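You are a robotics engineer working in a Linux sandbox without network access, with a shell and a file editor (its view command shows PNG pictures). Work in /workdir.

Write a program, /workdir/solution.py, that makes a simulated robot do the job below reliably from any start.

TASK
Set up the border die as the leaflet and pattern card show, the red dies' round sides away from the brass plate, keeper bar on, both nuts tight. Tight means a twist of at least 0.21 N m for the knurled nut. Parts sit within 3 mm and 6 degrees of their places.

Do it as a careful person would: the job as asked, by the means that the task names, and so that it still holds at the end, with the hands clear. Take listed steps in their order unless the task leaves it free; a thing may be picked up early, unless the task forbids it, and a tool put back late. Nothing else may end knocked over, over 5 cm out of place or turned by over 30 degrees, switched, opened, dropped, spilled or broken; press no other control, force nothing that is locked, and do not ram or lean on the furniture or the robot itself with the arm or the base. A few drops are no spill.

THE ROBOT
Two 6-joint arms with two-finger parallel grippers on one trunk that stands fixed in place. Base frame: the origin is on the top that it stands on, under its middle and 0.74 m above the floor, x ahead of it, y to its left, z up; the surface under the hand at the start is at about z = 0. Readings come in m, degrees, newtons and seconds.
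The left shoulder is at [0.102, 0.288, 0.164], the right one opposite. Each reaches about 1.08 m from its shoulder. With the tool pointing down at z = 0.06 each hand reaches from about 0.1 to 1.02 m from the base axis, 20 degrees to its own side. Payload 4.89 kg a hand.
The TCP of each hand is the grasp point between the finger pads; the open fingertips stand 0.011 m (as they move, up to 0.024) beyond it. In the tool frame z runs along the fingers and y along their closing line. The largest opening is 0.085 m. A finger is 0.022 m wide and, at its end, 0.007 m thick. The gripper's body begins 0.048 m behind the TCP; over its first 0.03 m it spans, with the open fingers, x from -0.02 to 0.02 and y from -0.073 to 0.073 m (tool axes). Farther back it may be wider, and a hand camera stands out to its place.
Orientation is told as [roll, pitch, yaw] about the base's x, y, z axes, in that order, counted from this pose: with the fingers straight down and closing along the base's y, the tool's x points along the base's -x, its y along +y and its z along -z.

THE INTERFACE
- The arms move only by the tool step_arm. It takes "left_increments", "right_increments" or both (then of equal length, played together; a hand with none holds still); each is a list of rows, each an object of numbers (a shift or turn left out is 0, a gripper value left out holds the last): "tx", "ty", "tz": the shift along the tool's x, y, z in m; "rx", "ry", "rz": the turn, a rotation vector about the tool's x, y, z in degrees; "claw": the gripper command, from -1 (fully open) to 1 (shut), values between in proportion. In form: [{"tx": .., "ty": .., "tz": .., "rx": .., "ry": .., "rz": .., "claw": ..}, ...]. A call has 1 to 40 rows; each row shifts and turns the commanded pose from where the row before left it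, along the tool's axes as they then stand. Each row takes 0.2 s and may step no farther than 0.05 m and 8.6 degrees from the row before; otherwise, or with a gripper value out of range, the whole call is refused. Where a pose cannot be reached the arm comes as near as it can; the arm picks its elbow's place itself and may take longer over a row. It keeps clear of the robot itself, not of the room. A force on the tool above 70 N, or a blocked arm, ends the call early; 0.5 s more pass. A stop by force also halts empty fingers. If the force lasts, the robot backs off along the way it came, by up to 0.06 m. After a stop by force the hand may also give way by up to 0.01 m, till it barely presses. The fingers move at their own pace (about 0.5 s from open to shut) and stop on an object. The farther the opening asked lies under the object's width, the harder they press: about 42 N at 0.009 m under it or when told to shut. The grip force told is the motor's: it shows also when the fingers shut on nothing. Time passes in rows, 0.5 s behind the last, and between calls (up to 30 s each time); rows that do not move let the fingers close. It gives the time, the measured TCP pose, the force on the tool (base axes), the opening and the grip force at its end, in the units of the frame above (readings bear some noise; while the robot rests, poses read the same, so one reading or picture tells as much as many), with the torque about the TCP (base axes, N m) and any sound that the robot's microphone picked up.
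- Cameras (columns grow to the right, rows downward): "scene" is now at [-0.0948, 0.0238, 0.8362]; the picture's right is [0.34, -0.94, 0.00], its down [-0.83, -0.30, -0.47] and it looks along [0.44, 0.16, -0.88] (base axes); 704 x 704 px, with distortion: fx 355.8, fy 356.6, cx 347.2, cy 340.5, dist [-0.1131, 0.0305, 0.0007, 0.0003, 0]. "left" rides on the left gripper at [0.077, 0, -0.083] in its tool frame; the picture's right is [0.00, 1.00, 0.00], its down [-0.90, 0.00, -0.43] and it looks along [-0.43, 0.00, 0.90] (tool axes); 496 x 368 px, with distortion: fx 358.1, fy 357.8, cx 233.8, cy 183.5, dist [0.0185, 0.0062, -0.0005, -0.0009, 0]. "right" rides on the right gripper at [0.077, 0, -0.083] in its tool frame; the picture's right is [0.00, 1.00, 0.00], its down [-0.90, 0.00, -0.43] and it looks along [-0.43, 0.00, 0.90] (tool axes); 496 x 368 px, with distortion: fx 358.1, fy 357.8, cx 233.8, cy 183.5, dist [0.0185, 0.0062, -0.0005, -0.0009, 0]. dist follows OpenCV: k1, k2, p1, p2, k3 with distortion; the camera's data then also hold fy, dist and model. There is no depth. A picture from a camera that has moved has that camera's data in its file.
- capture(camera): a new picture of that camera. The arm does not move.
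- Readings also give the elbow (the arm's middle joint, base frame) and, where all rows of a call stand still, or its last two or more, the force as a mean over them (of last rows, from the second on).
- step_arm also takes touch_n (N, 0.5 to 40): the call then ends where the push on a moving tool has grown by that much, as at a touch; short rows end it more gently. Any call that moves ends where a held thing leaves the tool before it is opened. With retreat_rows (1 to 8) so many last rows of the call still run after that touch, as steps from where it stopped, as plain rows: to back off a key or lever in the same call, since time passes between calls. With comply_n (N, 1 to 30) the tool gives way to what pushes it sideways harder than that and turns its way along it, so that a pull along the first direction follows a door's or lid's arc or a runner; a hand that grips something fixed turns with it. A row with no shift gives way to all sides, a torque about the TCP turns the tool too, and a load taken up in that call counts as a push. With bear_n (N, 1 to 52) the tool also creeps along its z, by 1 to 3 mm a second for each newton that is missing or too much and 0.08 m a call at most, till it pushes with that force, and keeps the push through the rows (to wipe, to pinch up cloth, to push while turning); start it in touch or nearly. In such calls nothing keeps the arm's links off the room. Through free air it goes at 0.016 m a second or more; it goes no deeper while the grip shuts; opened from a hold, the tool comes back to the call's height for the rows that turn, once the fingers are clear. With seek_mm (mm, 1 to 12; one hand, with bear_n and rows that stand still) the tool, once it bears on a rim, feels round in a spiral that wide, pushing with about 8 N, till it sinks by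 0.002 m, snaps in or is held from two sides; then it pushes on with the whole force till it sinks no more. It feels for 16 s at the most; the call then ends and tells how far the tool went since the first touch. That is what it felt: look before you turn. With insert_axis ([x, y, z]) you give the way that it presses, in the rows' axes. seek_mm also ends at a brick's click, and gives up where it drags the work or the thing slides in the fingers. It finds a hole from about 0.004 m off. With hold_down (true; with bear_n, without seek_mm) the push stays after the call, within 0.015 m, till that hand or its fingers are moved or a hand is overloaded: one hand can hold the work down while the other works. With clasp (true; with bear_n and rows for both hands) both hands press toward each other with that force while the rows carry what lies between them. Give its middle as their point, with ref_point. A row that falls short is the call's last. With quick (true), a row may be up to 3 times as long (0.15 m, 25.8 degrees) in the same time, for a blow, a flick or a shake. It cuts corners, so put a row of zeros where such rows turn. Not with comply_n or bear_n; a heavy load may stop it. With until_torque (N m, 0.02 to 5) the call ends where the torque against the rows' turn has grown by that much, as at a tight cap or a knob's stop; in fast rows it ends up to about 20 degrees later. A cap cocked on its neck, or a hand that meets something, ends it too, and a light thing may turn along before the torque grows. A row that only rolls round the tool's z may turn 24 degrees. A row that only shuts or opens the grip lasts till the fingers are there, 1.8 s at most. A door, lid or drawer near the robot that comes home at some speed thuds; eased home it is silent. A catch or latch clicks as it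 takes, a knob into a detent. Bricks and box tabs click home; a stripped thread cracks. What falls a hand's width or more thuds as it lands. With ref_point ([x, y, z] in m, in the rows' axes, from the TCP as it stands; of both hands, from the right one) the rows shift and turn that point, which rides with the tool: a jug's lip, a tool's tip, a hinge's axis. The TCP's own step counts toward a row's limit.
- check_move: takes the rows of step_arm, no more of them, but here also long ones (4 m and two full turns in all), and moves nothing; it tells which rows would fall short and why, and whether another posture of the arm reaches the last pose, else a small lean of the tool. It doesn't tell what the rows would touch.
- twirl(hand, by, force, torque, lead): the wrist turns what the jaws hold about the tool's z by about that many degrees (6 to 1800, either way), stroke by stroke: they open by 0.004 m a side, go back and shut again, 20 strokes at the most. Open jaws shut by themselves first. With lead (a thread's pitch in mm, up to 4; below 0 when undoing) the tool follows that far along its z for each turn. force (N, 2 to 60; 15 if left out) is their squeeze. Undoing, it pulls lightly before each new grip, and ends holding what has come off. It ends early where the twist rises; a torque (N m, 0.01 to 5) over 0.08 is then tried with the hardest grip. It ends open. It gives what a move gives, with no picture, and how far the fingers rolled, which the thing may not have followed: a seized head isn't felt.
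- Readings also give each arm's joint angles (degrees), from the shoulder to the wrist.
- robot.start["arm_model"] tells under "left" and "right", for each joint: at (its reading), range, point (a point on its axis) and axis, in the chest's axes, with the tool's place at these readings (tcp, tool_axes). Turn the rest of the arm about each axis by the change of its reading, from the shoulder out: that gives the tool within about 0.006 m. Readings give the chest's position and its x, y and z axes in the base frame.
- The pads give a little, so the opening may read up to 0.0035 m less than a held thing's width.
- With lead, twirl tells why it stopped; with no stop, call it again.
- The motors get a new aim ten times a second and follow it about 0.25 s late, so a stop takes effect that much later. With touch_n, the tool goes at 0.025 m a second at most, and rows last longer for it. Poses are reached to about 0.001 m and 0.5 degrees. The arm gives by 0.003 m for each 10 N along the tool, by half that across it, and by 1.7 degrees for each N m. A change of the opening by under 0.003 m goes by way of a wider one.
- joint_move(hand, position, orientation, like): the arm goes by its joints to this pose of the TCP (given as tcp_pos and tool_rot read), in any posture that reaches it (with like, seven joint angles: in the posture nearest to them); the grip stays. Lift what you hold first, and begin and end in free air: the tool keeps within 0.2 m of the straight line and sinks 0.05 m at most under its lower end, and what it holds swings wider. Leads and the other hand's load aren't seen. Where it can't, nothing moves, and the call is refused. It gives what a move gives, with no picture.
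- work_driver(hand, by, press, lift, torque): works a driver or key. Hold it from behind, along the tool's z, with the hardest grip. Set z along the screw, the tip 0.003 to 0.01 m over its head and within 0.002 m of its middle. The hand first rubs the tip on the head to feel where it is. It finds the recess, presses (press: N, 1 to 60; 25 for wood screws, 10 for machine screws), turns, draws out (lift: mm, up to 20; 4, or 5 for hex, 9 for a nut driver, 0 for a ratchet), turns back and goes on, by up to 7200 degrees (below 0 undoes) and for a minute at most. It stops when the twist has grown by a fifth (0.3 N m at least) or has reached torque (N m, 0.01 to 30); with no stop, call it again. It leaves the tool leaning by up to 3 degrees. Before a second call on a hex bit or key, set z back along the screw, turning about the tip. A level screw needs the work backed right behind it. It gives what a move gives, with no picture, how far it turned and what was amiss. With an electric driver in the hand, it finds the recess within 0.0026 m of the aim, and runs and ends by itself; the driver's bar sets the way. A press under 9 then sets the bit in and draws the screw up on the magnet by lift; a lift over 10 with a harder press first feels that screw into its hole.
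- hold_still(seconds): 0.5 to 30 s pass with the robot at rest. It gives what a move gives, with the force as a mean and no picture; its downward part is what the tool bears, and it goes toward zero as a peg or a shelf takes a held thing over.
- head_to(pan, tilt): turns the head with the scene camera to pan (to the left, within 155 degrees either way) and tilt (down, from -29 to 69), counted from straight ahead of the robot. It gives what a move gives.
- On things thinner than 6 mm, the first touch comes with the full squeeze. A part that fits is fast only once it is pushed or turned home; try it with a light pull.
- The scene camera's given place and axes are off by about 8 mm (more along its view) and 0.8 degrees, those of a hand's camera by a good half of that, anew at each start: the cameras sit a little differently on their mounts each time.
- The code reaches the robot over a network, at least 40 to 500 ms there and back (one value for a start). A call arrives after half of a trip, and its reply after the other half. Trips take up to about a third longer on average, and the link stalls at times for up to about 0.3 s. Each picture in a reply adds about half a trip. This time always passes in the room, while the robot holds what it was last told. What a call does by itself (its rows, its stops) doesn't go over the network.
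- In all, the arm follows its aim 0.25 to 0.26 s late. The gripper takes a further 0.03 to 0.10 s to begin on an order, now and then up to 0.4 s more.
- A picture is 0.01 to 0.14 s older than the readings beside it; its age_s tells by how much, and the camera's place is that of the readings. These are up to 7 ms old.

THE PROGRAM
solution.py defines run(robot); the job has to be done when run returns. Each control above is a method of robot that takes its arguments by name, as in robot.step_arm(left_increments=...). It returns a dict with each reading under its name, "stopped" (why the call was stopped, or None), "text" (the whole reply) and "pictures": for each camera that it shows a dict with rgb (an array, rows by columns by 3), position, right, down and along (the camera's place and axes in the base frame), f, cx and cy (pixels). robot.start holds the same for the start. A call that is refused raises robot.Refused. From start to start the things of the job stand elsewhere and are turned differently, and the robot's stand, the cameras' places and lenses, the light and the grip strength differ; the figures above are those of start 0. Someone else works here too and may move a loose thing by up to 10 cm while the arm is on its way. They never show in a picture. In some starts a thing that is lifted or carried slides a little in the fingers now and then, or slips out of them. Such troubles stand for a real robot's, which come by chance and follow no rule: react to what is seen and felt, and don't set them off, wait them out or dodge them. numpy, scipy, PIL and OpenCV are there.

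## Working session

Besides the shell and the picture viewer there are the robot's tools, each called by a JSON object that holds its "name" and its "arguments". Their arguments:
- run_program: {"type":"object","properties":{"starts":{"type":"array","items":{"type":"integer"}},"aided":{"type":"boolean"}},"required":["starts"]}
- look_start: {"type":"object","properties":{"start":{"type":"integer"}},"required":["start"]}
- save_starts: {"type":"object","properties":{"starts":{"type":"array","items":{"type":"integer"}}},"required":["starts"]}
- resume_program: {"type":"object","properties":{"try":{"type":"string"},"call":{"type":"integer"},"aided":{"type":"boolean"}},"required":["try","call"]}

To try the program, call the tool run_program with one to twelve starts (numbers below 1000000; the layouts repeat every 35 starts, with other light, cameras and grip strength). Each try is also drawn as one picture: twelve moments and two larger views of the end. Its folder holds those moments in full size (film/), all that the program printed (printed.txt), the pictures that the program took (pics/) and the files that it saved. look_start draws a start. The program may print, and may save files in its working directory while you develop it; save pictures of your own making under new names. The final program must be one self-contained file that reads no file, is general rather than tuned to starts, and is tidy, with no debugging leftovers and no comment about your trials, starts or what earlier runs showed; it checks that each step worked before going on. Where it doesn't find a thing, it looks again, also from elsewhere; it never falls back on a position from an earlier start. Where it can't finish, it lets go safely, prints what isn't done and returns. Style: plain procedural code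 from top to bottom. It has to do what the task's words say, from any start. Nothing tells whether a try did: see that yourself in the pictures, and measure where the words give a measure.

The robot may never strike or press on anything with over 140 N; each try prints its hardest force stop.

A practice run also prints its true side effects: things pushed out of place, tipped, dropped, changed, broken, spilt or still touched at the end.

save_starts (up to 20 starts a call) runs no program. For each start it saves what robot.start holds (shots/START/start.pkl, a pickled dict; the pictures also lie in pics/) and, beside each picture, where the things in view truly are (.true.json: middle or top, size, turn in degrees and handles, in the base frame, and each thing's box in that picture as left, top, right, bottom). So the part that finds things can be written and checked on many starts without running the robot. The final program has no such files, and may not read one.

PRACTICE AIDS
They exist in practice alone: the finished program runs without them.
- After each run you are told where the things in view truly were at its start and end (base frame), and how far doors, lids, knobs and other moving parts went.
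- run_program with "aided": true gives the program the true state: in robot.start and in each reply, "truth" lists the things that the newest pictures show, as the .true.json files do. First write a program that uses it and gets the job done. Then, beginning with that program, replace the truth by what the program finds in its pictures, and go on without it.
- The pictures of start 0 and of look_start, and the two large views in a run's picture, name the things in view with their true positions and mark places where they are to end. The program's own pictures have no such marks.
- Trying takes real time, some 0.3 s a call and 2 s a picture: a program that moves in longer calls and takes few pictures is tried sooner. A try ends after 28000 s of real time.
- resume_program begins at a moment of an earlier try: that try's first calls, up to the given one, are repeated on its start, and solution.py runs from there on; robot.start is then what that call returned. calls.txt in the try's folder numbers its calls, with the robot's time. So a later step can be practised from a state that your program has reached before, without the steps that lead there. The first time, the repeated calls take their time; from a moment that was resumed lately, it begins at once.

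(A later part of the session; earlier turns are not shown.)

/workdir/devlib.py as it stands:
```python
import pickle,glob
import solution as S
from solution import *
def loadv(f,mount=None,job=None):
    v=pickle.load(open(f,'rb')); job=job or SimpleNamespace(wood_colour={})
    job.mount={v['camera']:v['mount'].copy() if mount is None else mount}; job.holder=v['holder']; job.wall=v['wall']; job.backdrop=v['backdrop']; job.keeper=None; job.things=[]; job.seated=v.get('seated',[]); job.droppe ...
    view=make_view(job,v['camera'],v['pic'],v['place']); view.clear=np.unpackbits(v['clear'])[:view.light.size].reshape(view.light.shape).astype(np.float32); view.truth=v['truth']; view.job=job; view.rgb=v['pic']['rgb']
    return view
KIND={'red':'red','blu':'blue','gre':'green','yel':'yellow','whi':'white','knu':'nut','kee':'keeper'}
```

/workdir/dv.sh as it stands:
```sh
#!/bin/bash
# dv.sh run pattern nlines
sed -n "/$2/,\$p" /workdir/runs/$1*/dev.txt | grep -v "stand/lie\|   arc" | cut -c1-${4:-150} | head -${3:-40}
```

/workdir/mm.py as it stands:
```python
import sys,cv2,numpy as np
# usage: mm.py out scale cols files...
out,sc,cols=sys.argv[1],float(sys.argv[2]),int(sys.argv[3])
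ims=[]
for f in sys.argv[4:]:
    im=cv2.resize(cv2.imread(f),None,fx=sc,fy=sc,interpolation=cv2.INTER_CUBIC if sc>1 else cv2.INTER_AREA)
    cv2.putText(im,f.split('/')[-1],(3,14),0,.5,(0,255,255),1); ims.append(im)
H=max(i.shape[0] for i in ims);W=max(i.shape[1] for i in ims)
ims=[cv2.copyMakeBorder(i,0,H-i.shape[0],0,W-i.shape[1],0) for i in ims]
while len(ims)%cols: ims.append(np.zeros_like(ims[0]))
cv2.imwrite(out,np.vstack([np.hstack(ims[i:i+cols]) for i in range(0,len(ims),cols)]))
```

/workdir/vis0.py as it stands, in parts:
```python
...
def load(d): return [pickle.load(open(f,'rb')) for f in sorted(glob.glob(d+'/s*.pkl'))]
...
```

```bash
cd /workdir; ./dv.sh 020_start9 "== red die for pocket 1" 70 140; echo; grep -n "" runs/020_start9/dev.txt | grep -n "lowered\|took" | tail -5
```

```text
== red die for pocket 1 432.6
  plan red left [  0.206  -0.419   0.051 210.      0.   ] 2.97 True True
   measured red [ 0.2054 -0.4181  0.0001] 32.3 up 1.0 q 0.76
   vs truth #367 [-0.6 -0.1  0.1] yaw 0.3 tilt 0
  plan red left [  0.205  -0.418   0.051 212.282   0.   ] 2.5 True True
  took 0.0143 30.4 [0.0001 0.     0.0519] [1.3, -0.4, 0.3]
  plan red right [  0.184  -0.369   0.052 315.     45.   ] 4.52 False False
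  plan red right [  0.179  -0.364   0.053 315.     30.   ] 4.64 False False
  plan red right [  0.182  -0.371   0.052 300.     45.   ] 4.73 False False
  plan red right [  0.18   -0.364   0.053 330.     30.   ] 5.29 False False
   astray [ 0.1697 -0.3613  0.0175] 111 1.75 gap 0.0001
  plan red right [ 0.208  0.27   0.051 45.     0.   ] 0.97 True True
   measured red [ 0.2072  0.2701 -0.    ] 6.0 up 1.0 q 0.65
   vs truth #412 [ 0.2  0.1 -0. ] yaw -1.0 tilt 0
  plan red right [  0.207   0.27    0.051 186.028   0.   ] 1.57 True True
   measured red [ 0.2075  0.27   -0.0001] 7.2 up 1.0 q 0.49
   vs truth #416 [ 0.5  0.  -0.1] yaw 0.2 tilt 0
  plan red right [  0.207   0.27    0.051 187.226   0.   ] 1.16 True True
  took 0.014 30.9 [-0.0008 -0.      0.0509] [-0.6, 0.4, 0.1]
  hold [-1.8  0.   3.4] -1.8 q 0.74 0.44 32 20 0.014
   vs truth #433 [-0.4  2.2 -3.8] yaw 0.2 tilt 0
   true slide [-0.4 -0.5 -0.3] tilt 0
  lowered 0.2 [-0.3  0.2  0.2 -0.3  0. ] True [-0.6, 0.8, 0.5]
  shows 0.82
== red die for pocket 9 513.1
search red
  plan red right [  0.162  -0.339   0.052 105.     45.   ] 2.81 False False
  plan red right [ 0.164 -0.339  0.052 90.    45.   ] 3.31 False False
  plan red right [  0.166  -0.349   0.053 330.     30.   ] 3.42 False False
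  plan red right [ 0.172 -0.343  0.052 30.    45.   ] 3.96 False True
   measured red [ 0.1851 -0.3956  0.0098] 108.4 up 0.0 q 0.53
   vs truth #516 [-0.1 -0.7 -0.2] yaw 84.4 tilt 90
   astray [ 0.1695 -0.3611  0.018 ] 113 1.72 gap 0.0002
search red
  plan red right [  0.161  -0.339   0.052 105.     45.   ] 2.81 False False
  plan red right [ 0.164 -0.339  0.052 90.    45.   ] 3.31 False False
  plan red right [  0.166  -0.349   0.053 330.     30.   ] 3.51 False False
  plan red right [ 0.172 -0.343  0.052 30.    45.   ] 3.96 False True
   measured red [ 0.1849 -0.3956  0.0098] 108.5 up 0.0 q 0.54
   vs truth #596 [-0.3 -0.8 -0.2] yaw 84.5 tilt 90
   astray [ 0.1698 -0.3614  0.0165] 113 1.71 gap 0.0
search red
  plan red right [  0.161  -0.339   0.052 105.     45.   ] 2.81 False False
  plan red right [ 0.164 -0.338  0.052 90.    45.   ] 3.19 False False
  plan red right [  0.166  -0.349   0.053 330.     30.   ] 3.53 False False
  plan red right [ 0.172 -0.343  0.052 30.    45.   ] 3.84 False True
   measured red [ 0.185  -0.3956  0.0097] 108.6 up 0.0 q 0.6
   vs truth #676 [-0.2 -0.8 -0.3] yaw 84.6 tilt 90
   astray [ 0.1698 -0.3613  0.017 ] 114 1.77 gap 0.0003
search red
  plan red right [  0.161  -0.339   0.052 105.     45.   ] 2.81 False False
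  plan red right [ 0.164 -0.339  0.052 90.    45.   ] 3.23 False False
  plan red right [  0.166  -0.349   0.053 330.     30.   ] 3.55 False False
  plan red right [ 0.172 -0.343  0.052 30.    45.   ] 3.88 False True
   measured red [ 0.1848 -0.3955  0.0098] 108.4 up 0.0 q 0.56
   vs truth #756 [-0.3 -0.6 -0.2] yaw 84.4 tilt 90
   astray [ 0.1698 -0.3611  0.0175] 111 1.76 gap 0.0001
search red
  plan red right [  0.162  -0.34    0.052 105.     45.   ] 2.81 False False
  plan red right [ 0.164 -0.339  0.052 90.    45.   ] 3.41 False False
  plan red right [  0.166  -0.35    0.053 330.     30.   ] 3.49 False False
  plan red right [ 0.172 -0.344  0.052 30.    45.   ] 4.06 False True
   measured red [ 0.1851 -0.3955  0.0098] 109.1 up 0.0 q 0.5
   vs truth #836 [-0.3 -0.8 -0.2] yaw 85.1 tilt 90
   astray [ 0.1696 -0.3612  0.0175] 113 1.73 gap 0.0001
search red
  plan red right [  0.161  -0.339   0.052 105.     45.   ] 2.82 False False
  plan red right [ 0.164 -0.339  0.052 90.    45.   ] 3.31 False False
  plan red right [  0.166  -0.349   0.053 330.     30.   ] 3.55 False False
  plan red right [ 0.172 -0.344  0.052 30.    45.   ] 3.96 False True

157:157:  took 0.0143 30.8 [-0.0003  0.      0.0515] [0.3, 0.2, 0.3]
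161:161:  lowered 0.1 [-0.1 -0.2  0.1  0.4  0.3] False [2.4, 1.0, 7.8]
171:171:  took 0.0143 30.4 [0.0001 0.     0.0519] [1.3, -0.4, 0.3]
188:188:  took 0.014 30.9 [-0.0008 -0.      0.0509] [-0.6, 0.4, 0.1]
192:192:  lowered 0.2 [-0.3  0.2  0.2 -0.3  0. ] True [-0.6, 0.8, 0.5]
```

```bash
cd /workdir; ./dv.sh 020_start5 "== red die for pocket 9" 95 130
```

```text
== red die for pocket 9 490.7
  plan red right [  0.332  -0.519   0.051 270.      0.   ] 0.11 True True
   measured red [ 0.3311 -0.5143 -0.0001] 5.0 up 1.0 q 0.44
   vs truth #354 [ 0.1 -0.3 -0.1] yaw 1.0 tilt 0
  plan red right [ 0.331 -0.514  0.051  5.038  0.   ] 0.41 True True
   measured red [ 0.3311 -0.5149 -0.0001] 1.1 up 1.0 q 0.41
   vs truth #357 [ 0.1 -0.9 -0.1] yaw -2.9 tilt 0
  plan red right [ 0.331 -0.515  0.051  1.123  0.   ] 0.13 True True
  took 0.014 39.7 [0.0002 0.     0.052 ] [0.3, 0.3, 0.7]
  plan red right [ 0.277 -0.52   0.053  0.    30.   ] 3.19 False True
   measured red [ 0.3144 -0.5235  0.0098] 172.0 up 0.0 q 0.6
   vs truth #377 [ 0.6 -0.4 -0.2] yaw -4.0 tilt 90
   astray [ 0.2766 -0.5193  0.013 ] 173 1.82 gap 0.0004
  plan red right [  0.279  -0.52    0.028 352.742  30.   ] 4.5 False True
  took 0.014 39.8 [-0.031  -0.      0.0577] [-0.6, -0.2, 0.6]
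  lowered -37.0 [  1.1  -1.6 -37.   -0.    0.2] True [0.1, 0.8, -0.2]
  plan red right [ 0.44  -0.26   0.051  0.     0.   ] 0.03 True True
   measured red [ 0.478  -0.2659  0.0098] 172.9 up 0.0 q 0.43
   vs truth #411 [ 0.2 -0.3 -0.2] yaw -2.1 tilt 90
  plan red right [  0.449  -0.263   0.026 173.858  50.   ] 3.52 False False
  plan red left [  0.449  -0.263   0.026 173.858  50.   ] 6.24 False True
   measured red [ 0.4781 -0.2656  0.0098] 173.1 up 0.0 q 0.55
   vs truth #423 [ 0.3  0.1 -0.2] yaw -1.9 tilt 90
  plan red left [  0.449  -0.262   0.026 173.994  50.   ] 3.7 False True
   astray [ 0.4415 -0.2619  0.0125] 171 1.91 gap 0.0002
  plan red right [  0.442  -0.262   0.026 351.441   0.   ] 1.63 False True
  took 0.0139 40.3 [0.0005 0.     0.0639] [0.4, -0.3, -0.7]
  lowered -37.5 [ -0.1  -0.8 -37.5  -0.   -0.1] True [0.0, 1.2, 0.3]
search red
  plan red right [ 0.434 -0.27   0.051 45.     0.   ] 0.12 True True
   measured red [ 0.4773 -0.2662  0.0098] 173.8 up 0.0 q 0.45
   vs truth #530 [ 0.4 -0.8 -0.2] yaw -0.2 tilt 90
  plan red right [  0.448  -0.263   0.026 174.699  50.   ] 3.39 False False
  plan red left [  0.448  -0.263   0.026 174.699  50.   ] 6.25 False True
   measured red [ 0.4769 -0.2656  0.0098] 172.0 up 0.0 q 0.59
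   vs truth #542 [ 0.1  0.5 -0.2] yaw -2.0 tilt 90
  plan red left [  0.448  -0.262   0.026 172.946  50.   ] 3.68 False True
   astray [ 0.4405 -0.2611  0.013 ] 171 1.88 gap 0.0007
  plan red right [  0.44   -0.261   0.026 351.156   0.   ] 1.63 False True
  took 0.0139 39.8 [ 0.0004 -0.      0.0623] [-1.2, 0.0, 0.1]
  plan red right [ 0.459 -0.319  0.051  0.     0.   ] 0.04 True True
   measured red [ 0.4566 -0.289   0.0098] -70.9 up 0.0 q 0.54
   vs truth #582 [-0.4  0.3 -0.2] yaw -88.9 tilt 90
  plan red right [  0.466  -0.317   0.026 -71.354  50.   ] 2.77 False True
   measured red [ 0.4577 -0.2892  0.0098] -71.9 up 0.0 q 0.38
   vs truth #585 [ 0.3 -0.  -0.2] yaw -89.9 tilt 90
  plan red right [  0.467  -0.317   0.026 -72.348  50.   ] 2.93 False True
  took 0.0199 39.6 [0.0067 0.     0.032 ] [-0.2, 1.2, 1.0]
  lowered 0.6 [ 0.8  0.1  0.6 -0.2 -0.1] True [0.0, -0.1, 0.7]
search red
  plan red right [ 0.421 -0.26   0.051 45.     0.   ] 0.12 True True
   astray [ 0.4203 -0.2608  0.042 ] 144 1.39 gap 0.0007
  plan red right [  0.42   -0.261   0.055 324.393   0.   ] 1.78 False True
  took 0.0161 39.8 [ 0.0003 -0.      0.0625] [-0.4, 0.0, 0.2]
  lowered -8.1 [ 0.4  0.7 -8.1 -0.   0. ] True [-0.7, -0.4, 0.3]
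search red
  plan red right [ 0.441 -0.259  0.051 45.     0.   ] 0.12 True True
   measured red [ 0.4403 -0.2582  0.    ] -14.3 up 1.0 q 0.59
   vs truth #762 [-0.7 -0.2  0. ] yaw -0.3 tilt 0
  plan red right [  0.44   -0.258   0.051 -14.323   0.   ] 0.23 True True
   measured red [ 0.4404 -0.2584 -0.    ] -14.8 up 1.0 q 0.45
   vs truth #765 [-0.6 -0.4 -0. ] yaw -0.8 tilt 0
  plan red right [  0.44   -0.258   0.051 -14.783   0.   ] 0.05 True True
  took 0.0142 39.9 [ 0.0001 -0.      0.0514] [-0.4, 0.1, -0.4]
  hold [1.4 0.  6.6] -11.8 q 0.47 0.27 21 14 0.0142
   vs truth #780 [ 0.2 -3.3 -7. ] yaw -0.4 tilt 1
   true slide [-0.5 -0.1  0.2] tilt 1
  lowered 16.0 [ 0.3  1.6 16.  -0.1 -0.4] True [0.3, -3.5, 0.1]
  felt -0.1 ): it sank and bears again, or is held from two sides; the com
  shows 0.84
== keeper bar 1079.6
  plan keeper right [  0.187  -0.198   0.026 -85.5     0.   ] 0.9 True True
   measured keeper [ 0.19   -0.2278 -0.0001] -85.6 up 1.0 q 0.6
   vs truth #791 [ 0.   0.2 -0.1] yaw 0.4 tilt 0
  plan keeper right [  0.188  -0.198   0.026 -85.574   0.   ] 0.89 True True
  took 0.0337 39.9 [-0.0302 -0.      0.0258] [-0.9, -1.3, 0.5]
  hold [0.2 0.  1. ] -1.5 q 0.54 0.52 64 61 0.0337
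   vs truth #806 [-0.4 -0.1  1.5] yaw 0.2 tilt 2
   true slide [0.2 0.4 2.5] tilt 2
  lowered 1.1 [-0.8  0.3  1.   0.  -0.3] True [0.6, 0.1, -2.6]
   vs truth #815 [ 0.3  0.3 -0. ] yaw 0.0 tilt 0
  shows [-0.0005  0.0002 -0.    ] 0.59
== nut 1 1115.7
  plan nut right [  0.246  -0.017   0.027 345.      0.   ] 1.1 True True
   measured nut [ 0.246  -0.0159 -0.0001] 0.0 up 1.0 q 0.69
   vs truth #818 [-0.   0.1 -0.6] yaw -4.0 tilt 0
  plan nut right [  0.246  -0.016   0.027 345.      0.   ] 0.74 True True
  took 0.0282 40.3 [-0.0002 -0.      0.0276] [0.0, 0.6, -0.2]
  hold [-0.8  0.   0.2] -0.4 q 0.68 0.75 36 40 0.0282
   vs truth #830 [ 0.2 -0.2 -0.7] yaw -20.7 tilt 0
   true slide [-0.6  0.2 -0.5] tilt 0
  lowered 7.5 [0.1 0.2 7.5 0.3 0. ] True [-0.9, -1.0, 0.7]
  felt 7.2 ): it sank and bears again, or is held from two sides; the com
  twirl 4.3 None 720.0 [0.4, 0.3, -0.6] [(0.056, 22.0)]
  twirl 2.0 None 720.0 [1.1, 0.4, -1.2] [(0.053, 21.0)]
```

```bash
cd /workdir; awk '$1>=366 && $1<=392' runs/020_start9/log.txt | cut -c1-230; echo; awk '$1>=356 && $1<=378' runs/020_start5/log.txt | cut -c1-230; cat mock.py
```

```text
366 step_arm left t=440.6 [0.2064, -0.4164, 0.1352] [0.0, 0.2, -150.2] F[0.7, -0.7, 0.2] M[-0.02, 0.01, -0.02] w=0.0854 g=0.1 {'left_increments': 33} None | 
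369 step_arm left t=442.6 [0.2065, -0.4164, 0.1352] [0.0, 0.2, -150.2] F[0.0, -0.4, -1.2] M[0.0, 0.03, 0.01] w=0.0262 g=0.1 {'left_increments': 1} None | 
370 step_arm left t=443.9 [0.2058, -0.4176, 0.0817] [0.0, -0.3, -147.4] F[0.1, 0.3, -0.7] M[0.03, -0.01, -0.01] w=0.0262 g=0.2 {'left_increments': 3} None | 
371 step_arm left t=444.7 [0.2048, -0.4198, 0.082] [0.3, 0.1, -147.9] F[-0.1, 0.3, 0.0] M[0.01, -0.04, -0.01] w=0.0262 g=0.0 {'left_increments': 1} None | 
372 step_arm left t=445.6 [0.2049, -0.4179, 0.0799] [-0.3, -0.1, -147.9] F[-0.1, -0.4, -0.4] M[-0.01, 0.02, -0.01] w=0.0262 g=0.0 {'left_increments': 1} None | 
373 step_arm left t=446.4 [0.2054, -0.4176, 0.0811] [-0.1, 0.4, -147.4] F[0.0, -0.1, -0.5] M[0.03, 0.0, -0.02] w=0.0262 g=0.1 {'left_increments': 1} None | 
374 step_arm left t=448.4 [0.204, -0.4181, 0.0511] [0.1, -0.2, -147.8] F[0.5, 0.2, 0.3] M[0.02, -0.01, -0.04] w=0.0262 g=0.1 {'left_increments': 7, 'touch_n': 8} None | 
375 step_arm left t=449.3 [0.2058, -0.4182, 0.051] [0.1, -0.2, -147.8] F[-0.4, 1.1, 1.0] M[-0.01, 0.01, -0.04] w=0.0262 g=0.1 {'left_increments': 1} None | 
376 step_arm left t=450.2 [0.2049, -0.4193, 0.0524] [0.1, -0.2, -147.8] F[-0.1, 0.6, -0.7] M[0.0, 0.01, -0.01] w=0.0262 g=0.1 {'left_increments': 1} None | 
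377 step_arm left t=451.0 [0.206, -0.4181, 0.0506] [-0.3, 0.1, -147.8] F[-0.2, 0.5, 0.3] M[-0.03, 0.0, -0.03] w=0.0262 g=0.0 {'left_increments': 1} None | 
378 step_arm left t=451.9 [0.2047, -0.4177, 0.052] [0.4, 0.3, -147.8] F[-0.6, -0.8, -0.7] M[0.01, 0.0, 0.01] w=0.0262 g=0.0 {'left_increments': 1} None | 
379 step_arm left t=452.9 [0.2047, -0.4177, 0.0519] [0.4, 0.3, -147.7] F[1.3, -0.4, 0.3] M[-0.01, 0.0, 0.01] w=0.0143 g=30.4 {'left_increments': 1} None | 
380 step_arm left t=453.9 [0.2056, -0.4173, 0.0619] [-0.3, 0.1, -147.8] F[-0.2, -0.9, -1.5] M[0.03, 0.03, 0.01] w=0.0143 g=31.2 {'left_increments': 2} None | 
381 step_arm left t=455.0 [0.2049, -0.4178, 0.1412] [0.0, 0.6, -147.8] F[0.0, 0.4, 0.2] M[0.03, 0.04, -0.02] w=0.0002 g=23.1 {'left_increments': 2} None | 
382 step_arm left t=456.0 [0.2049, -0.4179, 0.1412] [0.0, 0.5, -147.7] F[0.4, 1.1, 0.3] M[0.01, 0.03, -0.01] w=0.0261 g=0.1 {'left_increments': 1} None | 
383 step_arm left t=457.7 [0.2036, -0.4169, 0.2264] [0.0, 0.5, -147.7] F[-0.3, 0.2, -0.3] M[-0.03, 0.02, -0.02] w=0.0261 g=0.1 {'left_increments': 5} None | 
384 step_arm left t=458.9 [0.2036, -0.4169, 0.2262] [0.0, 0.5, -147.7] F[-0.6, 0.3, 0.9] M[0.02, 0.01, 0.01] w=0.0854 g=0.0 {'left_increments': 1} None | 
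387 step_arm left t=465.0 [0.3189, 0.2644, 0.6216] [0.0, 0.1, -5.0] F[-0.6, -0.1, -0.4] M[0.0, 0.03, 0.03] w=0.05 g=0.0 {'left_increments': 22} None | 
388 check right hand would fall short: row 4 (row 4: the arm would meet the robot's body; short by 0.042 m and 0.0 degrees; no clear posture
389 check right hand would fall short: row 2, 3, 4 (row 2: the arm would meet the robot's body; short by 0.063 m and 7.0 degrees; no clear p
390 check right hand would fall short: row 4, 5, 6 (row 4: the arm would meet the robot's body; short by 0.017 m and 0.0 degrees; no clear p
391 check right hand would fall short: row 4, 5, 6 (row 4: the arm would meet the robot's body; short by 0.017 m and 0.0 degrees; no clear p
392 check right hand would fall short: row 6, 7, 8 (row 6: the arm would meet the robot's body; short by 0.016 m and 0.0 degrees; no clear p

356 step_arm right t=500.8 [0.3291, -0.5127, 0.1352] [0.1, 0.1, 4.8] F[0.2, -0.6, 0.1] M[-0.04, 0.03, 0.02] w=0.0604 g=0.0 {'right_increments': 14} None | 
359 step_arm right t=503.3 [0.3291, -0.5127, 0.1351] [0.1, 0.1, 4.7] F[0.0, 0.3, -0.1] M[0.02, 0.03, -0.01] w=0.0266 g=0.0 {'right_increments': 1} None | 
360 step_arm right t=504.7 [0.3302, -0.5147, 0.0803] [0.2, 0.2, 1.3] F[-0.4, 0.0, 0.1] M[0.01, 0.02, 0.01] w=0.0266 g=0.0 {'right_increments': 3} None | 
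361 step_arm right t=505.8 [0.332, -0.5144, 0.0815] [-0.4, -0.3, 1.4] F[0.7, 0.8, -0.4] M[0.02, 0.04, 0.0] w=0.0266 g=0.0 {'right_increments': 1} None | 
362 step_arm right t=506.8 [0.3319, -0.5145, 0.0803] [0.1, 0.2, 0.9] F[0.4, -0.7, 0.0] M[0.02, 0.01, -0.02] w=0.0266 g=0.1 {'right_increments': 1} None | 
363 step_arm right t=507.9 [0.331, -0.5146, 0.0815] [0.1, 0.2, 0.9] F[-0.1, 0.3, -0.4] M[-0.02, 0.02, 0.0] w=0.0266 g=0.1 {'right_increments': 1} None | 
364 step_arm right t=510.1 [0.3314, -0.5144, 0.0509] [0.1, -0.1, 1.2] F[-0.2, -0.4, 0.1] M[-0.02, -0.04, 0.0] w=0.0266 g=0.0 {'right_increments': 7, 'touch_n': 8} None | 
365 step_arm right t=511.1 [0.3313, -0.5145, 0.0498] [0.1, -0.1, 1.2] F[-0.6, -0.3, -0.1] M[0.02, -0.01, 0.0] w=0.0266 g=0.0 {'right_increments': 1} None | 
366 step_arm right t=512.1 [0.3302, -0.5143, 0.051] [0.1, -0.1, 1.2] F[-0.7, -0.2, 0.3] M[0.0, 0.02, 0.0] w=0.0266 g=0.2 {'right_increments': 1} None | 
367 step_arm right t=513.2 [0.3312, -0.5153, 0.0519] [-0.4, -0.1, 1.2] F[0.0, 0.5, 0.6] M[0.0, 0.0, 0.01] w=0.0266 g=0.0 {'right_increments': 1} None | 
368 step_arm right t=514.4 [0.3311, -0.5152, 0.0519] [-0.3, -0.1, 1.2] F[0.3, 0.3, 0.7] M[0.02, -0.02, -0.02] w=0.014 g=39.7 {'right_increments': 1} None | 
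369 step_arm right t=515.6 [0.3299, -0.5153, 0.0625] [0.2, -0.1, 1.2] F[-1.0, -0.3, -0.9] M[-0.02, -0.01, -0.02] w=0.014 g=39.4 {'right_increments': 2} None | 
370 step_arm right t=516.9 [0.3319, -0.5161, 0.1406] [-0.2, 0.0, 1.2] F[0.8, -1.4, -0.1] M[0.01, 0.01, 0.02] w=0.0 g=29.2 {'right_increments': 2} None | 
371 step_arm right t=518.1 [0.3319, -0.5161, 0.1403] [-0.1, 0.1, 1.2] F[-0.2, -0.8, -0.8] M[0.03, 0.03, 0.0] w=0.0259 g=0.0 {'right_increments': 1} None | 
372 step_arm right t=519.9 [0.3308, -0.5138, 0.2227] [-0.1, 0.1, 1.2] F[0.6, -0.9, 0.2] M[-0.01, 0.02, -0.01] w=0.0259 g=0.0 {'right_increments': 5} None | 
373 step_arm right t=521.4 [0.3308, -0.5139, 0.2226] [-0.1, 0.1, 1.2] F[0.5, 0.3, -0.1] M[-0.01, -0.03, 0.04] w=0.0845 g=0.1 {'right_increments': 1} None | 
376 step_arm right t=524.9 [0.3225, -0.521, 0.1327] [0.2, 29.7, 0.2] F[0.0, -0.5, 0.5] M[-0.01, 0.0, 0.01] w=0.0845 g=0.1 {'right_increments': 7} None | 
"""kinematic mock: tests the planner only"""
import sys,json,io,contextlib,time,re
from devlib import *
cv2.setNumThreads(1)
def layout(s):
    T={}
    src=[json.load(open(f)) for f in glob.glob(f'shots/{s}/pics/*.true.json')]+[pickle.load(open(f,'rb'))['truth'] for f in sorted(glob.glob(f'runs/0[1-9][0-9]_start{s}/v*.pkl'))[:13]]
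    for L in src:
        if isinstance(L,dict): L=L.get('things',L.get('truth'))
        for t in L or []: T[t['name'],round(t['centre'][0],2),round(t['centre'][1],2)]=t
    st=pickle.load(open(f'shots/{s}/start.pkl','rb')); job=SimpleNamespace(wood_colour={},mount={c:np.zeros(6) for c in('scene','left','right')})
    p=st['pictures']['scene']; v=make_view(job,'scene',p,p['position']); h=find_holder(v); note_wall(job,v)
    if h is None: return None
    h=measure_bar(v,h,0)
    return list(T.values()),h.place,job.wall
class R:
    Refused=KeyError
    def __init__(s,things): s.T=things; s.P={h:[np.array([.33,SIDE[h]*.28,.62]),tool_axes(-5*SIDE[h]),.05,None] for h in HANDS}; s.n=0
    def now(s):
        r={'stopped':None,'time':s.n}
        for h,(p,A,w,held) in s.P.items():
            r[h+'_tcp_pos']=p.copy(); r[h+'_tool_rot']=Rotation.from_matrix(A*[-1,1,-1]).as_euler('xyz',degrees=True); r[h+'_grip_width']=w; r[h+'_finger_force']=20 if held else 0; r[h+'_ft_force']=0
        return r
    def check_move(s,**k): return {'text':''}
    def step_arm(s,**k):
        h='left' if 'left_increments' in k else 'right'; P=s.P[h]; s.n+=1
        for row in k[h+'_increments']:
            P[0]=P[0]+P[1]@[row.get(a,0) for a in('tx','ty','tz')]; P[1]=P[1]@Rotation.from_rotvec([row.get(a,0) for a in('rx','ry','rz')],degrees=True).as_matrix()
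            if P[3]: t,o,A=P[3]; t.place=P[0]+P[1]@o; t.axes=P[1]@A
            if 'claw' in row:
                P[2]=(1-row['claw'])/2*.085
                if P[3]: P[3][0].place[2]=max(0,P[3][0].place[2])*(P[3][0].place[2]>.005)
                P[3]=None
                if row['claw']==1:
                    t=min(s.T,key=lambda t:apart(t.place,P[0])); P[3]=(t,(t.place-P[0])@P[1],P[1].T@t.axes); P[2]={'keeper':.034,'nut':.028}.get(t.kind,.014)
        return s.now()
def trial(a):
    s,seed,lying=a; rng=np.random.default_rng(seed or s); T,hp,wall=LAY[s]
    hp=np.array([.325,hp[1],0]) if s in(14,21) else hp
    holder=new_thing('holder',hp*[1,1,0],turned(-90),True); y=MAP_CORNER[1]+CELL*np.arange(MAP_SHAPE[1]); back=np.full(len(y),.76)
    for t in T:
        if 'leaf' in t['name'] or 'card' in t['name']:
            ax=turned(t['yaw']); L=t['size'][0]/2
            for u in np.linspace(-L,L,200):
                p=t['centre']+ax@[u,-t['size'][1]/2,0]; i=abs(y-p[1])<.02; back[i]=np.minimum(back[i],p[0])
    things=[new_thing(KIND[t['name'][:3]],np.array(t['centre'])*[1,1,0],turned(t['yaw']),True) for t in T if t['name'][:3] in KIND]
    job=SimpleNamespace(done=[],seated=[],dropped=set(),failures=[],bad_views=[],holder=holder,holder_by_hand={},wall=wall,backdrop=back,parked=dict.fromkeys(HANDS,True),keeper=None,things=[])
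    kp=[t for t in things if t.kind=='keeper']
    if not kp: return None
    def ok(p,me):
        return (not over_bar(holder,p,.43,.095) and not over_bar(kp[0],p,.37,.07) and before_backdrop(job,p)>.04 and p[1]>wall+.06 and p[1]<.6 and p[0]>-.05 and apart(p,POLE)>.085 and min(apart(p,BASE[h]) for h in HANDS)>.11 and all(apart(p,t.place)>.04 for t in things if t is not me))
    for kind,n in dict(red=4,yellow=2,blue=2,green=1,nut=2).items():
        while sum(t.kind==kind for t in things)<n:
            p=np.r_[rng.uniform(0,.5),rng.uniform(-.55,.55),0]
            if ok(p,None): things.append(new_thing(kind,p,turned(rng.uniform(0,360)),True))
    if seed:
        for t in things:
            if t.kind in('keeper','white'): continue
            for _ in range(20):
                p=t.place+rng.uniform(0,.1)*heading(rng.uniform(0,360))
                if ok(p,t): t.place=p; t.axes=turned(rng.uniform(0,360)); break
            if lying and t.kind!='nut' and rng.random()<.3:
                a=rng.uniform(0,360); t.place=t.place-.025*heading(a)+.00985*UP; t.axes=turned(a,90)
    rob=R(things); job.robot=rob; job.now=rob.now()
    def loose(): return [t for t in things if t.place[2]<.0099 and not any(P[3] and P[3][0] is t for P in rob.P.values()) and not over_bar(holder,t.place,.34,.05)]
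    def note(job,view=None):
        job.things=[new_thing(t.kind,(t.place+.038*t.axes[:,2])*[1,1,0]) for t in loose() if t.kind!='keeper']
    def meas(job,view,thing):
        c=[t for t in loose() if t.kind==thing.kind]
        if not c: return None
        t=min(c,key=lambda t:apart(t.place+.03*t.axes[:,2],thing.place)); return new_thing(t.kind,t.place,t.axes if t.kind!='nut' else None,True)
    def seat(job,grasp,place,yaw): S.lower(job,grasp,place,yaw,.02,8); return True
    def shows(job,grasp,place): S.let_go(job,grasp); return True
    S.look=lambda *a:None; S.note_things=S.note_parts=note; S.measure=meas; S.dev_view=lambda *a:0; S.check_hold=lambda *a:True; S.shows_seated=shows; S.search=lambda *a:0
    note(job); job.keeper=new_thing('keeper',kp[0].place,kp[0].axes)
    steps=[(f"{PATTERN[i]} {i+1}",PATTERN[i],((i-4)*PITCH,0,POCKET_FLOOR),seat) for i in POCKET_ORDER]+[("keeper bar","keeper",(0,0,BOSS_TOP),seat)]+[(f"nut {n}","nut",(x,0,.044),seat) for n,x in((1,-STUD_X),(2,STUD_X))]
    o=io.StringIO(); err=''
    with contextlib.redirect_stdout(o):
        try:
            for st in steps: S.fit_part(job,*st)
        except RuntimeError as e: err=str(e)+' '+str([(t.place[:2].round(3).tolist(),round(yaw_of(t)),round(t.axes[2,2])) for t in loose() if t.kind==st[1]])
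    return s,seed,err,o.getvalue()
import os
if os.path.exists('lay.pkl'): LAY=pickle.load(open('lay.pkl','rb'))
else: LAY={s:l for s in range(35) if (l:=layout(s))}; pickle.dump(LAY,open('lay.pkl','wb'))
if __name__=='__main__':
    if sys.argv[1]=='one': print(*trial((int(sys.argv[2]),int(sys.argv[3]),len(sys.argv)>4)),sep='\n'); sys.exit()
    from multiprocessing import Pool
    with Pool(2) as p: Rr=[r for r in p.map(trial,[(s,seed and seed*100+s,len(sys.argv)>2) for seed in map(int,sys.argv[1].split(',')) for s in LAY],1) if r]
    print(len(Rr),'trials; took',np.mean([r[3].count('took') for r in Rr]).round(1))
    for r in Rr:
        if r[2]: print(r[:3])
```

```bash
cd /workdir; awk '$1>=421 && $1<=432' runs/020_start5/log.txt | cut -c1-200; ./dv.sh 020_start34 "== nut 1" 40 130 | tail -26; grep "^rough" runs/020_start34/dev.txt; ls runs/020_start34/d*.jpg | tail -22 | xargs -n1 basename | tr '\n' ' '; python - <<'E'
import pickle
L=pickle.load(open('lay.pkl','rb'))
for s in (34,):
    for t in L[s][0]:
        if 'leaf' in t['name'] or 'card' in t['name']: print(t)
E
```

```text
422 step_arm left t=583.0 [0.3832, -0.2573, 0.0824] [-0.4, 50.0, 173.6] F[-0.4, -0.5, 0.6] M[0.01, 0.05, -0.01] w=0.0601 g=0.1 {'left_increments': 28} None | 
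425 step_arm left t=585.6 [0.3832, -0.2573, 0.0825] [-0.4, 50.0, 173.6] F[0.2, -0.1, 1.0] M[-0.01, -0.01, 0.0] w=0.0319 g=0.0 {'left_increments': 1} None | 
426 step_arm left t=587.0 [0.4248, -0.2592, 0.0464] [0.7, 49.1, 174.4] F[-3.2, -0.1, 7.8] M[0.09, 0.66, 0.02] w=0.0319 g=0.2 {'left_increments': 3} None | 
427 step_arm left t=588.0 [0.4287, -0.2595, 0.0454] [-0.1, 49.7, 173.9] F[2.5, 0.5, 8.0] M[0.04, 0.85, 0.0] w=0.0319 g=0.0 {'left_increments': 1} None | 
428 step_arm left t=589.1 [0.4286, -0.2592, 0.045] [0.2, 49.6, 174.3] F[8.3, -0.7, 9.4] M[0.09, 1.11, -0.05] w=0.0319 g=0.2 {'left_increments': 1} None | 
429 step_arm left t=590.1 [0.4287, -0.2595, 0.0456] [-0.3, 49.9, 173.7] F[15.1, 1.0, 9.7] M[0.0, 1.26, -0.23] w=0.0319 g=0.1 {'left_increments': 1} None | 
430 step_arm left t=591.4 [0.4286, -0.26, 0.0453] [0.0, 49.5, 173.7] F[-0.3, 0.6, 0.7] M[-0.02, 0.0, 0.01] w=0.0319 g=0.0 {'left_increments': 6, 'touch_n': 8} stopped in row 2 (left hand): the force o
431 step_arm left t=592.4 [0.4287, -0.2599, 0.0455] [-0.1, 49.8, 173.7] F[0.1, 0.1, -0.2] M[0.03, 0.01, -0.06] w=0.0319 g=0.0 {'left_increments': 1} None | 
432 step_arm left t=594.2 [0.3618, -0.2526, 0.1019] [-0.1, 49.8, 173.7] F[-0.2, -0.7, -0.2] M[-0.02, -0.03, 0.02] w=0.0319 g=0.0 {'left_increments': 5} None | 
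  twirl 5.3 None 720.0 [0.4, 1.3, -3.2] [(0.056, -161.0)]
  twirl 2.9 None 720.0 [-0.1, 1.4, -2.9] [(0.053, -160.0)]
  twirl 0.5 None 720.0 [0.7, 1.9, -2.7] [(0.051, -160.0)]
  !! call 489 the twist at the wrist rose to the torque asked for
  twirl 0.6 the twist at the wrist rose to the torque asked for 11.0 [0.1, 1.9, -19.2] [(0.051, -177.0)]
  tighten 0.002 0.362 steps 3 36.6 0.0285 [(0.051, 175.0)]
  shows 0.375
  plan nut right [  0.524  -0.28    0.028 120.     45.   ] 3.3 False True
   measured nut [ 0.5294 -0.2865  0.    ] 0.0 up 1.0 q 0.85
   vs truth #528 [-0.6  0.5 -0.5] yaw 13.0 tilt 0
  plan nut right [  0.525  -0.279   0.028 120.     45.   ] 3.25 False True
  took 0.0 28.2 [-0.0137  0.      0.0267] [0.5, 0.6, 1.1]
search nut
search nut
search nut
search nut
search nut
search nut
search nut
search nut
search nut
search nut
search nut
search nut
search nut
search nut
rough [ 0.321  -0.0449 -0.0001] 0.78 wall -0.76 keeper [ 0.2   -0.076  0.   ] [('red', [0.283, -0.057]), ('red', [0.257, -0.193]), ('yellow', [0.254, 0.053]), ('blue', [0.383, 0.041]), ('red', [0.355, -0.417]), ('red', [0.104, -0.148]), ('yellow', [0.459, -0.5]), ('yellow', [0.456, -0.463]), ('yellow', [0.279, -0.37]), ('blue', [0.288, 0.371]), ('green', [0.312, 0.227]), ('white', [0.323, -0.372]), ('white', [0.256, 0.269]), ('nut', [0.525, -0.284]), ('nut', [0.127, 0.141])]
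d230.jpg d245.jpg d257.jpg d260.jpg d277.jpg d287.jpg d290.jpg d305.jpg d379.jpg d382.jpg d385.jpg d407.jpg d421.jpg d430.jpg d443.jpg d452.jpg d455.jpg d458.jpg d475.jpg d525.jpg d528.jpg d543.jpg {'name': 'pattern card', 'centre': [0.504, -0.489, 0.05], 'size': [0.32, 0.083, 0.1], 'yaw': -85.0, 'tilt': 0, 'foot_top_z': [0.0, 0.1]}
{'name': 'die leaflet', 'centre': [0.61, 0.065, 0.133], 'size': [0.42, 0.193, 0.265], 'yaw': -96.0, 'tilt': 0, 'foot_top_z': [0.0, 0.265], 'box': [-33, 43, 396, 379]}
```

```bash
cd /workdir; awk '$1>=524 && $1<=544' runs/020_start34/log.txt | cut -c1-210; python mm.py v/a.png 0.55 3 runs/020_start34/d525.jpg runs/020_start34/d528.jpg runs/020_start34/d543.jpg
```

```text
524 step_arm right t=924.9 [0.3284, 0.1014, 0.244] [-0.2, 0.1, 103.0] F[0.8, 0.1, -0.3] M[-0.03, 0.02, 0.02] w=0.0854 g=0.1 {'right_increments': 1} None | 
527 step_arm right t=929.8 [0.4886, -0.2274, 0.0894] [0.1, 44.8, 120.2] F[0.1, -0.4, -0.2] M[-0.01, -0.02, 0.0] w=0.0854 g=0.1 {'right_increments': 14} None | 
530 step_arm right t=932.7 [0.4886, -0.2273, 0.0894] [0.0, 44.8, 120.2] F[-0.3, 0.6, -0.6] M[0.0, -0.03, -0.01] w=0.0399 g=0.1 {'right_increments': 1} None | 
531 step_arm right t=934.4 [0.5196, -0.2645, 0.0394] [0.6, 45.0, 120.0] F[0.2, 0.2, 0.4] M[-0.01, 0.02, 0.0] w=0.0399 g=0.1 {'right_increments': 4} None | 
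532 step_arm right t=935.5 [0.5181, -0.2679, 0.0402] [-0.5, 44.9, 119.8] F[-1.3, -0.6, -0.1] M[0.0, 0.0, 0.0] w=0.0399 g=0.1 {'right_increments': 1} None | 
533 step_arm right t=936.5 [0.5184, -0.2676, 0.0402] [-0.1, 45.3, 120.1] F[0.3, -0.5, 0.2] M[0.05, -0.03, -0.02] w=0.0399 g=0.1 {'right_increments': 1} None | 
534 step_arm right t=938.2 [0.5254, -0.28, 0.0275] [0.2, 44.8, 120.2] F[-0.1, 0.3, 0.3] M[0.03, -0.02, 0.02] w=0.0399 g=0.1 {'right_increments': 4, 'touch_n': 8} None | 
535 step_arm right t=939.3 [0.5253, -0.2788, 0.0275] [0.2, 44.8, 120.2] F[0.0, -0.2, -0.7] M[0.0, -0.01, 0.04] w=0.0399 g=0.1 {'right_increments': 1} None | 
536 step_arm right t=940.4 [0.5244, -0.279, 0.0282] [-0.4, 45.0, 119.3] F[-0.2, -0.1, -0.5] M[0.03, 0.01, 0.04] w=0.0399 g=0.2 {'right_increments': 1} None | 
537 step_arm right t=941.5 [0.5249, -0.2772, 0.0274] [-0.1, 45.5, 120.0] F[0.5, 0.1, 0.6] M[-0.03, -0.01, 0.01] w=0.0399 g=0.1 {'right_increments': 1} None | 
538 step_arm right t=942.6 [0.525, -0.2786, 0.0286] [0.2, 44.8, 120.2] F[0.0, 0.5, 1.0] M[0.02, 0.0, 0.01] w=0.0399 g=0.1 {'right_increments': 1} None | 
539 step_arm right t=944.1 [0.5251, -0.2786, 0.028] [0.2, 44.8, 120.2] F[0.5, 0.6, 1.1] M[0.01, 0.05, -0.01] w=0.0 g=28.2 {'right_increments': 1} None | 
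540 step_arm right t=945.5 [0.5251, -0.2786, 0.028] [0.2, 44.8, 120.2] F[-0.1, 0.4, 0.6] M[-0.03, 0.01, 0.0] w=0.0398 g=0.0 {'right_increments': 1} None | 
541 step_arm right t=947.4 [0.4966, -0.2252, 0.0906] [0.2, 44.8, 120.2] F[0.4, -0.1, 0.0] M[0.01, -0.01, 0.03] w=0.0398 g=0.0 {'right_increments': 5} None | 
542 step_arm right t=948.7 [0.4967, -0.2253, 0.0905] [0.2, 44.8, 120.2] F[-1.0, -0.1, -0.6] M[0.01, -0.02, -0.02] w=0.0845 g=0.1 {'right_increments': 1} None | 
```

View /workdir/v/a.png

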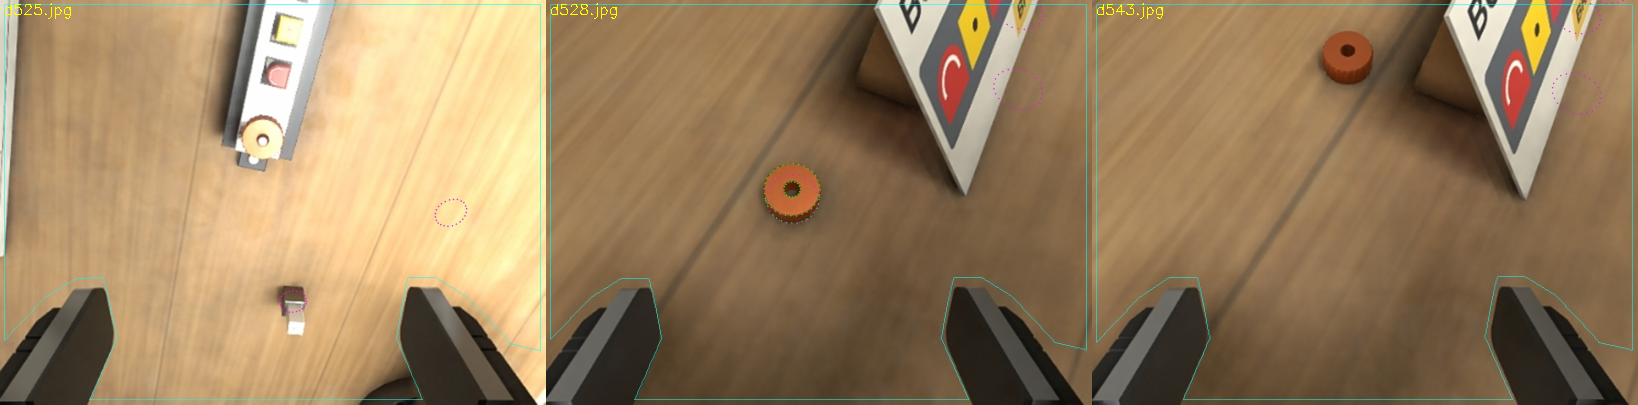

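```bash
cd /workdir; cat > moved.py <<'E'
import sys,glob,pickle,numpy as np
from types import SimpleNamespace
for d in sorted(sum([glob.glob('runs/%s_*'%r) for r in sys.argv[1:]],[])):
    seen=[]; out=[]
    fs=sorted(glob.glob(d+'/v*.pkl'),key=lambda f:int(f.split('/v')[-1][:-4]))
    for f in fs:
        D=pickle.load(open(f,'rb'))
        for t in D['truth'] or []:
            c=np.array(t['centre'])
            if t['name'][:3] in('red','yel','blu','gre','knu','kee','whi') and c[2]<0.028:
                if not any(n==t['name'] and np.linalg.norm(c-p)<.004 for n,p,_ in seen):
                    seen.append((t['name'],c,f.split('/v')[-1][:-4]))
    for k,n in dict(red=4,yel=2,blu=2,gre=1,knu=2,kee=1,whi=2).items():
        L=[(tuple(p[:2].round(3).tolist()),i) for nm,p,i in seen if nm[:3]==k]
        if len(L)>n: out.append('%s %s'%(k,' '.join('%s@%s'%x for x in L)))
    print(d[5:],' | '.join(out))
E
python moved.py 018 019 020 | cut -c1-420; grep -h -B1 "took" runs/0{18,19,20}*/dev.txt | grep -A1 "plan nut.* \(45\|30\)\. " | grep -v "^--" | cut -c1-100
```

```text
018_start0 red (0.1, 0.058)@013 (0.235, 0.213)@013 (0.204, -0.138)@013 (0.23, -0.184)@013 (0.363, 0.198)@296 (0.119, 0.058)@374
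018_start2 yel (0.433, -0.141)@013 (0.151, 0.307)@013 (0.12, 0.12)@291 | gre (0.25, 0.449)@013 (0.4, 0.26)@079
018_start3 red (0.111, 0.044)@013 (0.395, -0.243)@013 (0.399, -0.076)@013 (0.408, -0.298)@013 (0.12, 0.04)@273
018_start4 red (0.188, 0.344)@013 (0.44, -0.105)@013 (0.278, -0.107)@013 (0.327, -0.424)@013 (0.14, -0.101)@239 (0.205, 0.316)@322 | blu (0.106, 0.207)@013 (0.459, -0.284)@013 (0.119, 0.098)@105
019_start0 red (0.1, 0.058)@013 (0.235, 0.213)@013 (0.204, -0.138)@013 (0.23, -0.184)@013 (0.121, 0.117)@316 (0.14, 0.019)@367 | blu (0.341, 0.046)@013 (0.41, 0.133)@013 (0.331, 0.128)@124
019_start16 
019_start18 
019_start24 blu (0.29, 0.522)@013 (0.309, 0.304)@096 (0.124, -0.301)@137 (0.179, -0.14)@176
019_start27 red (0.041, 0.092)@013 (0.207, -0.17)@013 (0.387, -0.15)@013 (0.068, -0.247)@013 (0.28, -0.199)@400 | yel (0.105, -0.164)@013 (0.291, 0.108)@013 (0.281, -0.178)@261 | blu (0.032, 0.249)@013 (0.038, -0.179)@013 (0.3, 0.18)@111 (0.141, -0.119)@166 | knu (-0.042, 0.342)@013 (0.277, -0.024)@013 (-0.057, 0.285)@734 (0.14, 0.118)@764
019_start5 gre (0.164, 0.327)@013 (0.221, 0.159)@116
019_start7 red (0.334, 0.207)@013 (0.276, -0.203)@013 (0.455, -0.403)@013 (0.1, -0.276)@251 (0.421, -0.22)@275 (0.118, -0.12)@438 | yel (0.174, -0.502)@013 (0.314, 0.051)@013 (0.422, -0.261)@220 | blu (0.402, -0.156)@013 (0.27, -0.538)@013 (0.421, -0.26)@139 | knu (0.443, -0.091)@013 (0.449, -0.47)@013 (0.463, -0.022)@502
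019_start9 
020_start16 red (0.206, -0.284)@013 (0.361, -0.267)@013 (0.075, -0.107)@013 (0.137, 0.309)@016 (0.119, 0.12)@266 | yel (0.4, 0.054)@013 (0.068, 0.184)@013 (0.12, 0.12)@205 | knu (0.396, 0.1)@013 (0.059, 0.306)@175 (0.122, 0.121)@542
020_start18 yel (0.284, -0.223)@013 (0.457, 0.078)@013 (0.4, -0.261)@181 | knu (0.08, -0.029)@013 (0.263, -0.288)@013 (0.117, -0.058)@404
020_start24 red (0.466, 0.473)@013 (0.15, 0.006)@013 (0.043, -0.129)@013 (0.173, -0.38)@013 (0.24, -0.18)@395 | blu (0.29, 0.522)@013 (0.124, -0.301)@145 (0.18, -0.14)@179
020_start34 red (0.282, -0.058)@013 (0.252, -0.197)@013 (0.359, -0.42)@013 (0.103, -0.15)@013 (0.416, -0.077)@407 | knu (0.127, 0.143)@013 (0.53, -0.287)@013 (0.576, -0.362)@543
020_start5 red (0.405, -0.082)@013 (0.404, -0.171)@013 (0.247, -0.216)@013 (0.331, -0.514)@013 (0.289, -0.52)@374 (0.453, -0.263)@411 (0.465, -0.313)@579 (0.421, -0.26)@624 (0.441, -0.258)@712 | yel (0.241, -0.543)@013 (0.44, 0.211)@013 (0.418, -0.259)@238 | gre (0.164, 0.327)@013 (0.219, 0.16)@083
020_start9 red (0.207, 0.27)@013 (0.291, -0.369)@013 (0.379, -0.309)@013 (0.206, -0.418)@013 (0.175, -0.372)@385 | yel (0.416, 0.039)@013 (0.094, -0.286)@069 (0.12, -0.122)@281 | blu (0.476, 0.153)@013 (0.198, -0.534)@013 (0.442, 0.104)@101 (0.421, -0.159)@166
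  plan nut right [ 0.155 -0.043  0.027 45.     0.   ] 0.74 True True
  took 0.0276 23.4 [-0.0003 -0.      0.0263] [-0.5, -0.1, 1.4]
  plan nut right [ 0.228  0.362  0.027 30.     0.   ] 1.67 True True
  took 0.0288 23.9 [ 0.0002 -0.      0.0265] [-0.4, -0.9, 0.7]
  plan nut left [ -0.044   0.333   0.028 255.     45.   ] 3.03 False True
  took 0.0294 20.6 [-0.0134  0.      0.0263] [0.0, -1.1, 0.1]
  plan nut left [ -0.059   0.285   0.029 180.     30.   ] 2.65 False True
  took 0.0297 20.7 [-0.0121  0.      0.0266] [0.2, -0.1, 0.2]
  plan nut right [ 0.449 -0.47   0.027 45.     0.   ] 0.18 True True
  took 0.0301 34.2 [-0.0003 -0.      0.0271] [-0.8, 1.1, 0.0]
  plan nut left [ 0.396  0.1    0.027 30.     0.   ] 0.14 True True
  took 0.0277 25.6 [-0.0002 -0.      0.0277] [-0.1, 0.1, 0.1]
  plan nut left [  0.064   0.298   0.028 300.     45.   ] 3.04 False True
  took 0.0292 26.2 [-0.013  -0.      0.0266] [0.7, 0.4, 0.6]
  plan nut right [  0.082  -0.03    0.029 330.     30.   ] 3.58 False True
  took 0.0299 32.1 [-0.0123 -0.      0.0272] [-0.1, 0.2, 0.8]
  plan nut right [ 0.127  0.143  0.027 30.     0.   ] 0.92 True True
  took 0.0292 36.6 [ 0.0007 -0.      0.0268] [0.5, 1.5, 0.1]
  plan nut right [  0.525  -0.279   0.028 120.     45.   ] 3.25 False True
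  took 0.0 28.2 [-0.0137  0.      0.0267] [0.5, 0.6, 1.1]
```

```bash
cd /workdir; ./dv.sh 020_start34 "== red die for pocket 3" 48 120 | grep -v "vs truth\|true slide\|lowered\|hold"; ./dv.sh 019_start7 "== nut 1" 12 120
```

```text
== red die for pocket 3 312.9
  plan red left [ 0.283 -0.057  0.051  0.     0.   ] 1.99 True True
   measured red [ 0.2822 -0.0579  0.0001] 135.9 up 1.0 q 0.63
  plan red left [  0.29   -0.053   0.052 390.874  45.   ] 5.67 False True
   measured red [ 0.2823 -0.0577  0.0001] 138.1 up 1.0 q 0.54
  plan red left [  0.29   -0.053   0.052 393.135  45.   ] 5.57 False True
  plan red right [ 0.252 -0.197  0.051 45.     0.   ] 0.1 True True
   measured red [ 0.252  -0.1969  0.0001] 37.6 up 1.0 q 0.78
  plan red right [ 0.252 -0.197  0.051 37.578  0.   ] 0.06 True True
  took 0.0141 36.8 [ 0.0001 -0.      0.0518] [-0.2, 0.3, 0.5]
  shows 0.86
== red die for pocket 7 381.7
  plan red right [  0.104  -0.148   0.051 270.      0.   ] 0.36 True True
   measured red [ 0.1032 -0.1502  0.0001] -147.4 up 1.0 q 0.76
  plan red right [ 0.103 -0.15   0.051 32.646  0.   ] 0.42 True True
   measured red [ 0.103  -0.1503  0.0001] -148.0 up 1.0 q 0.81
  plan red right [ 0.103 -0.15   0.051 32.039  0.   ] 0.05 True True
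  took 0.0139 36.7 [-0.      0.      0.0518] [-0.1, -0.2, 0.4]
  shows 0.87
== red die for pocket 1 423.3
  plan red right [ 0.358 -0.42   0.051 90.     0.   ] 0.29 True True
   measured red [ 0.3588 -0.4198  0.0001] -26.7 up 1.0 q 0.69
  plan red right [  0.359  -0.42    0.051 -26.73    0.   ] 0.35 True True
   measured red [ 0.3589 -0.42    0.0001] -26.6 up 1.0 q 0.72
  plan red right [  0.359  -0.42    0.051 -26.61    0.   ] 0.0 True True
  took 0.0142 37.1 [0.0008 0.     0.0506] [-0.5, 0.8, -0.3]
  shows 0.86
== red die for pocket 9 465.6
search red
== nut 1 622.6
  plan nut right [ 0.442 -0.101  0.027 90.     0.   ] 0.16 True True
   measured nut [ 0.443  -0.091  -0.0001] 0.0 up 1.0 q 0.74
   vs truth #487 [ 0.  -0.  -0.6] yaw 4.0 tilt 0
  plan nut right [ 0.443 -0.091  0.027 90.     0.   ] 0.16 True True
  took 0.0 26.6 [-0.0002  0.      0.0277] [0.1, -0.2, -0.1]
  recover None 0.0
  plan nut right [ 0.463 -0.023  0.027 90.     0.   ] 0.15 True True
   measured nut [ 0.4633 -0.0216 -0.0001] 0.0 up 1.0 q 0.78
   vs truth #505 [ 0.3  0.4 -0.6] yaw -4.0 tilt 0
  plan nut right [ 0.463 -0.022  0.027 90.     0.   ] 0.15 True True
  took 0.0299 33.9 [-0.0001  0.      0.0272] [0.7, -0.2, 0.7]
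```

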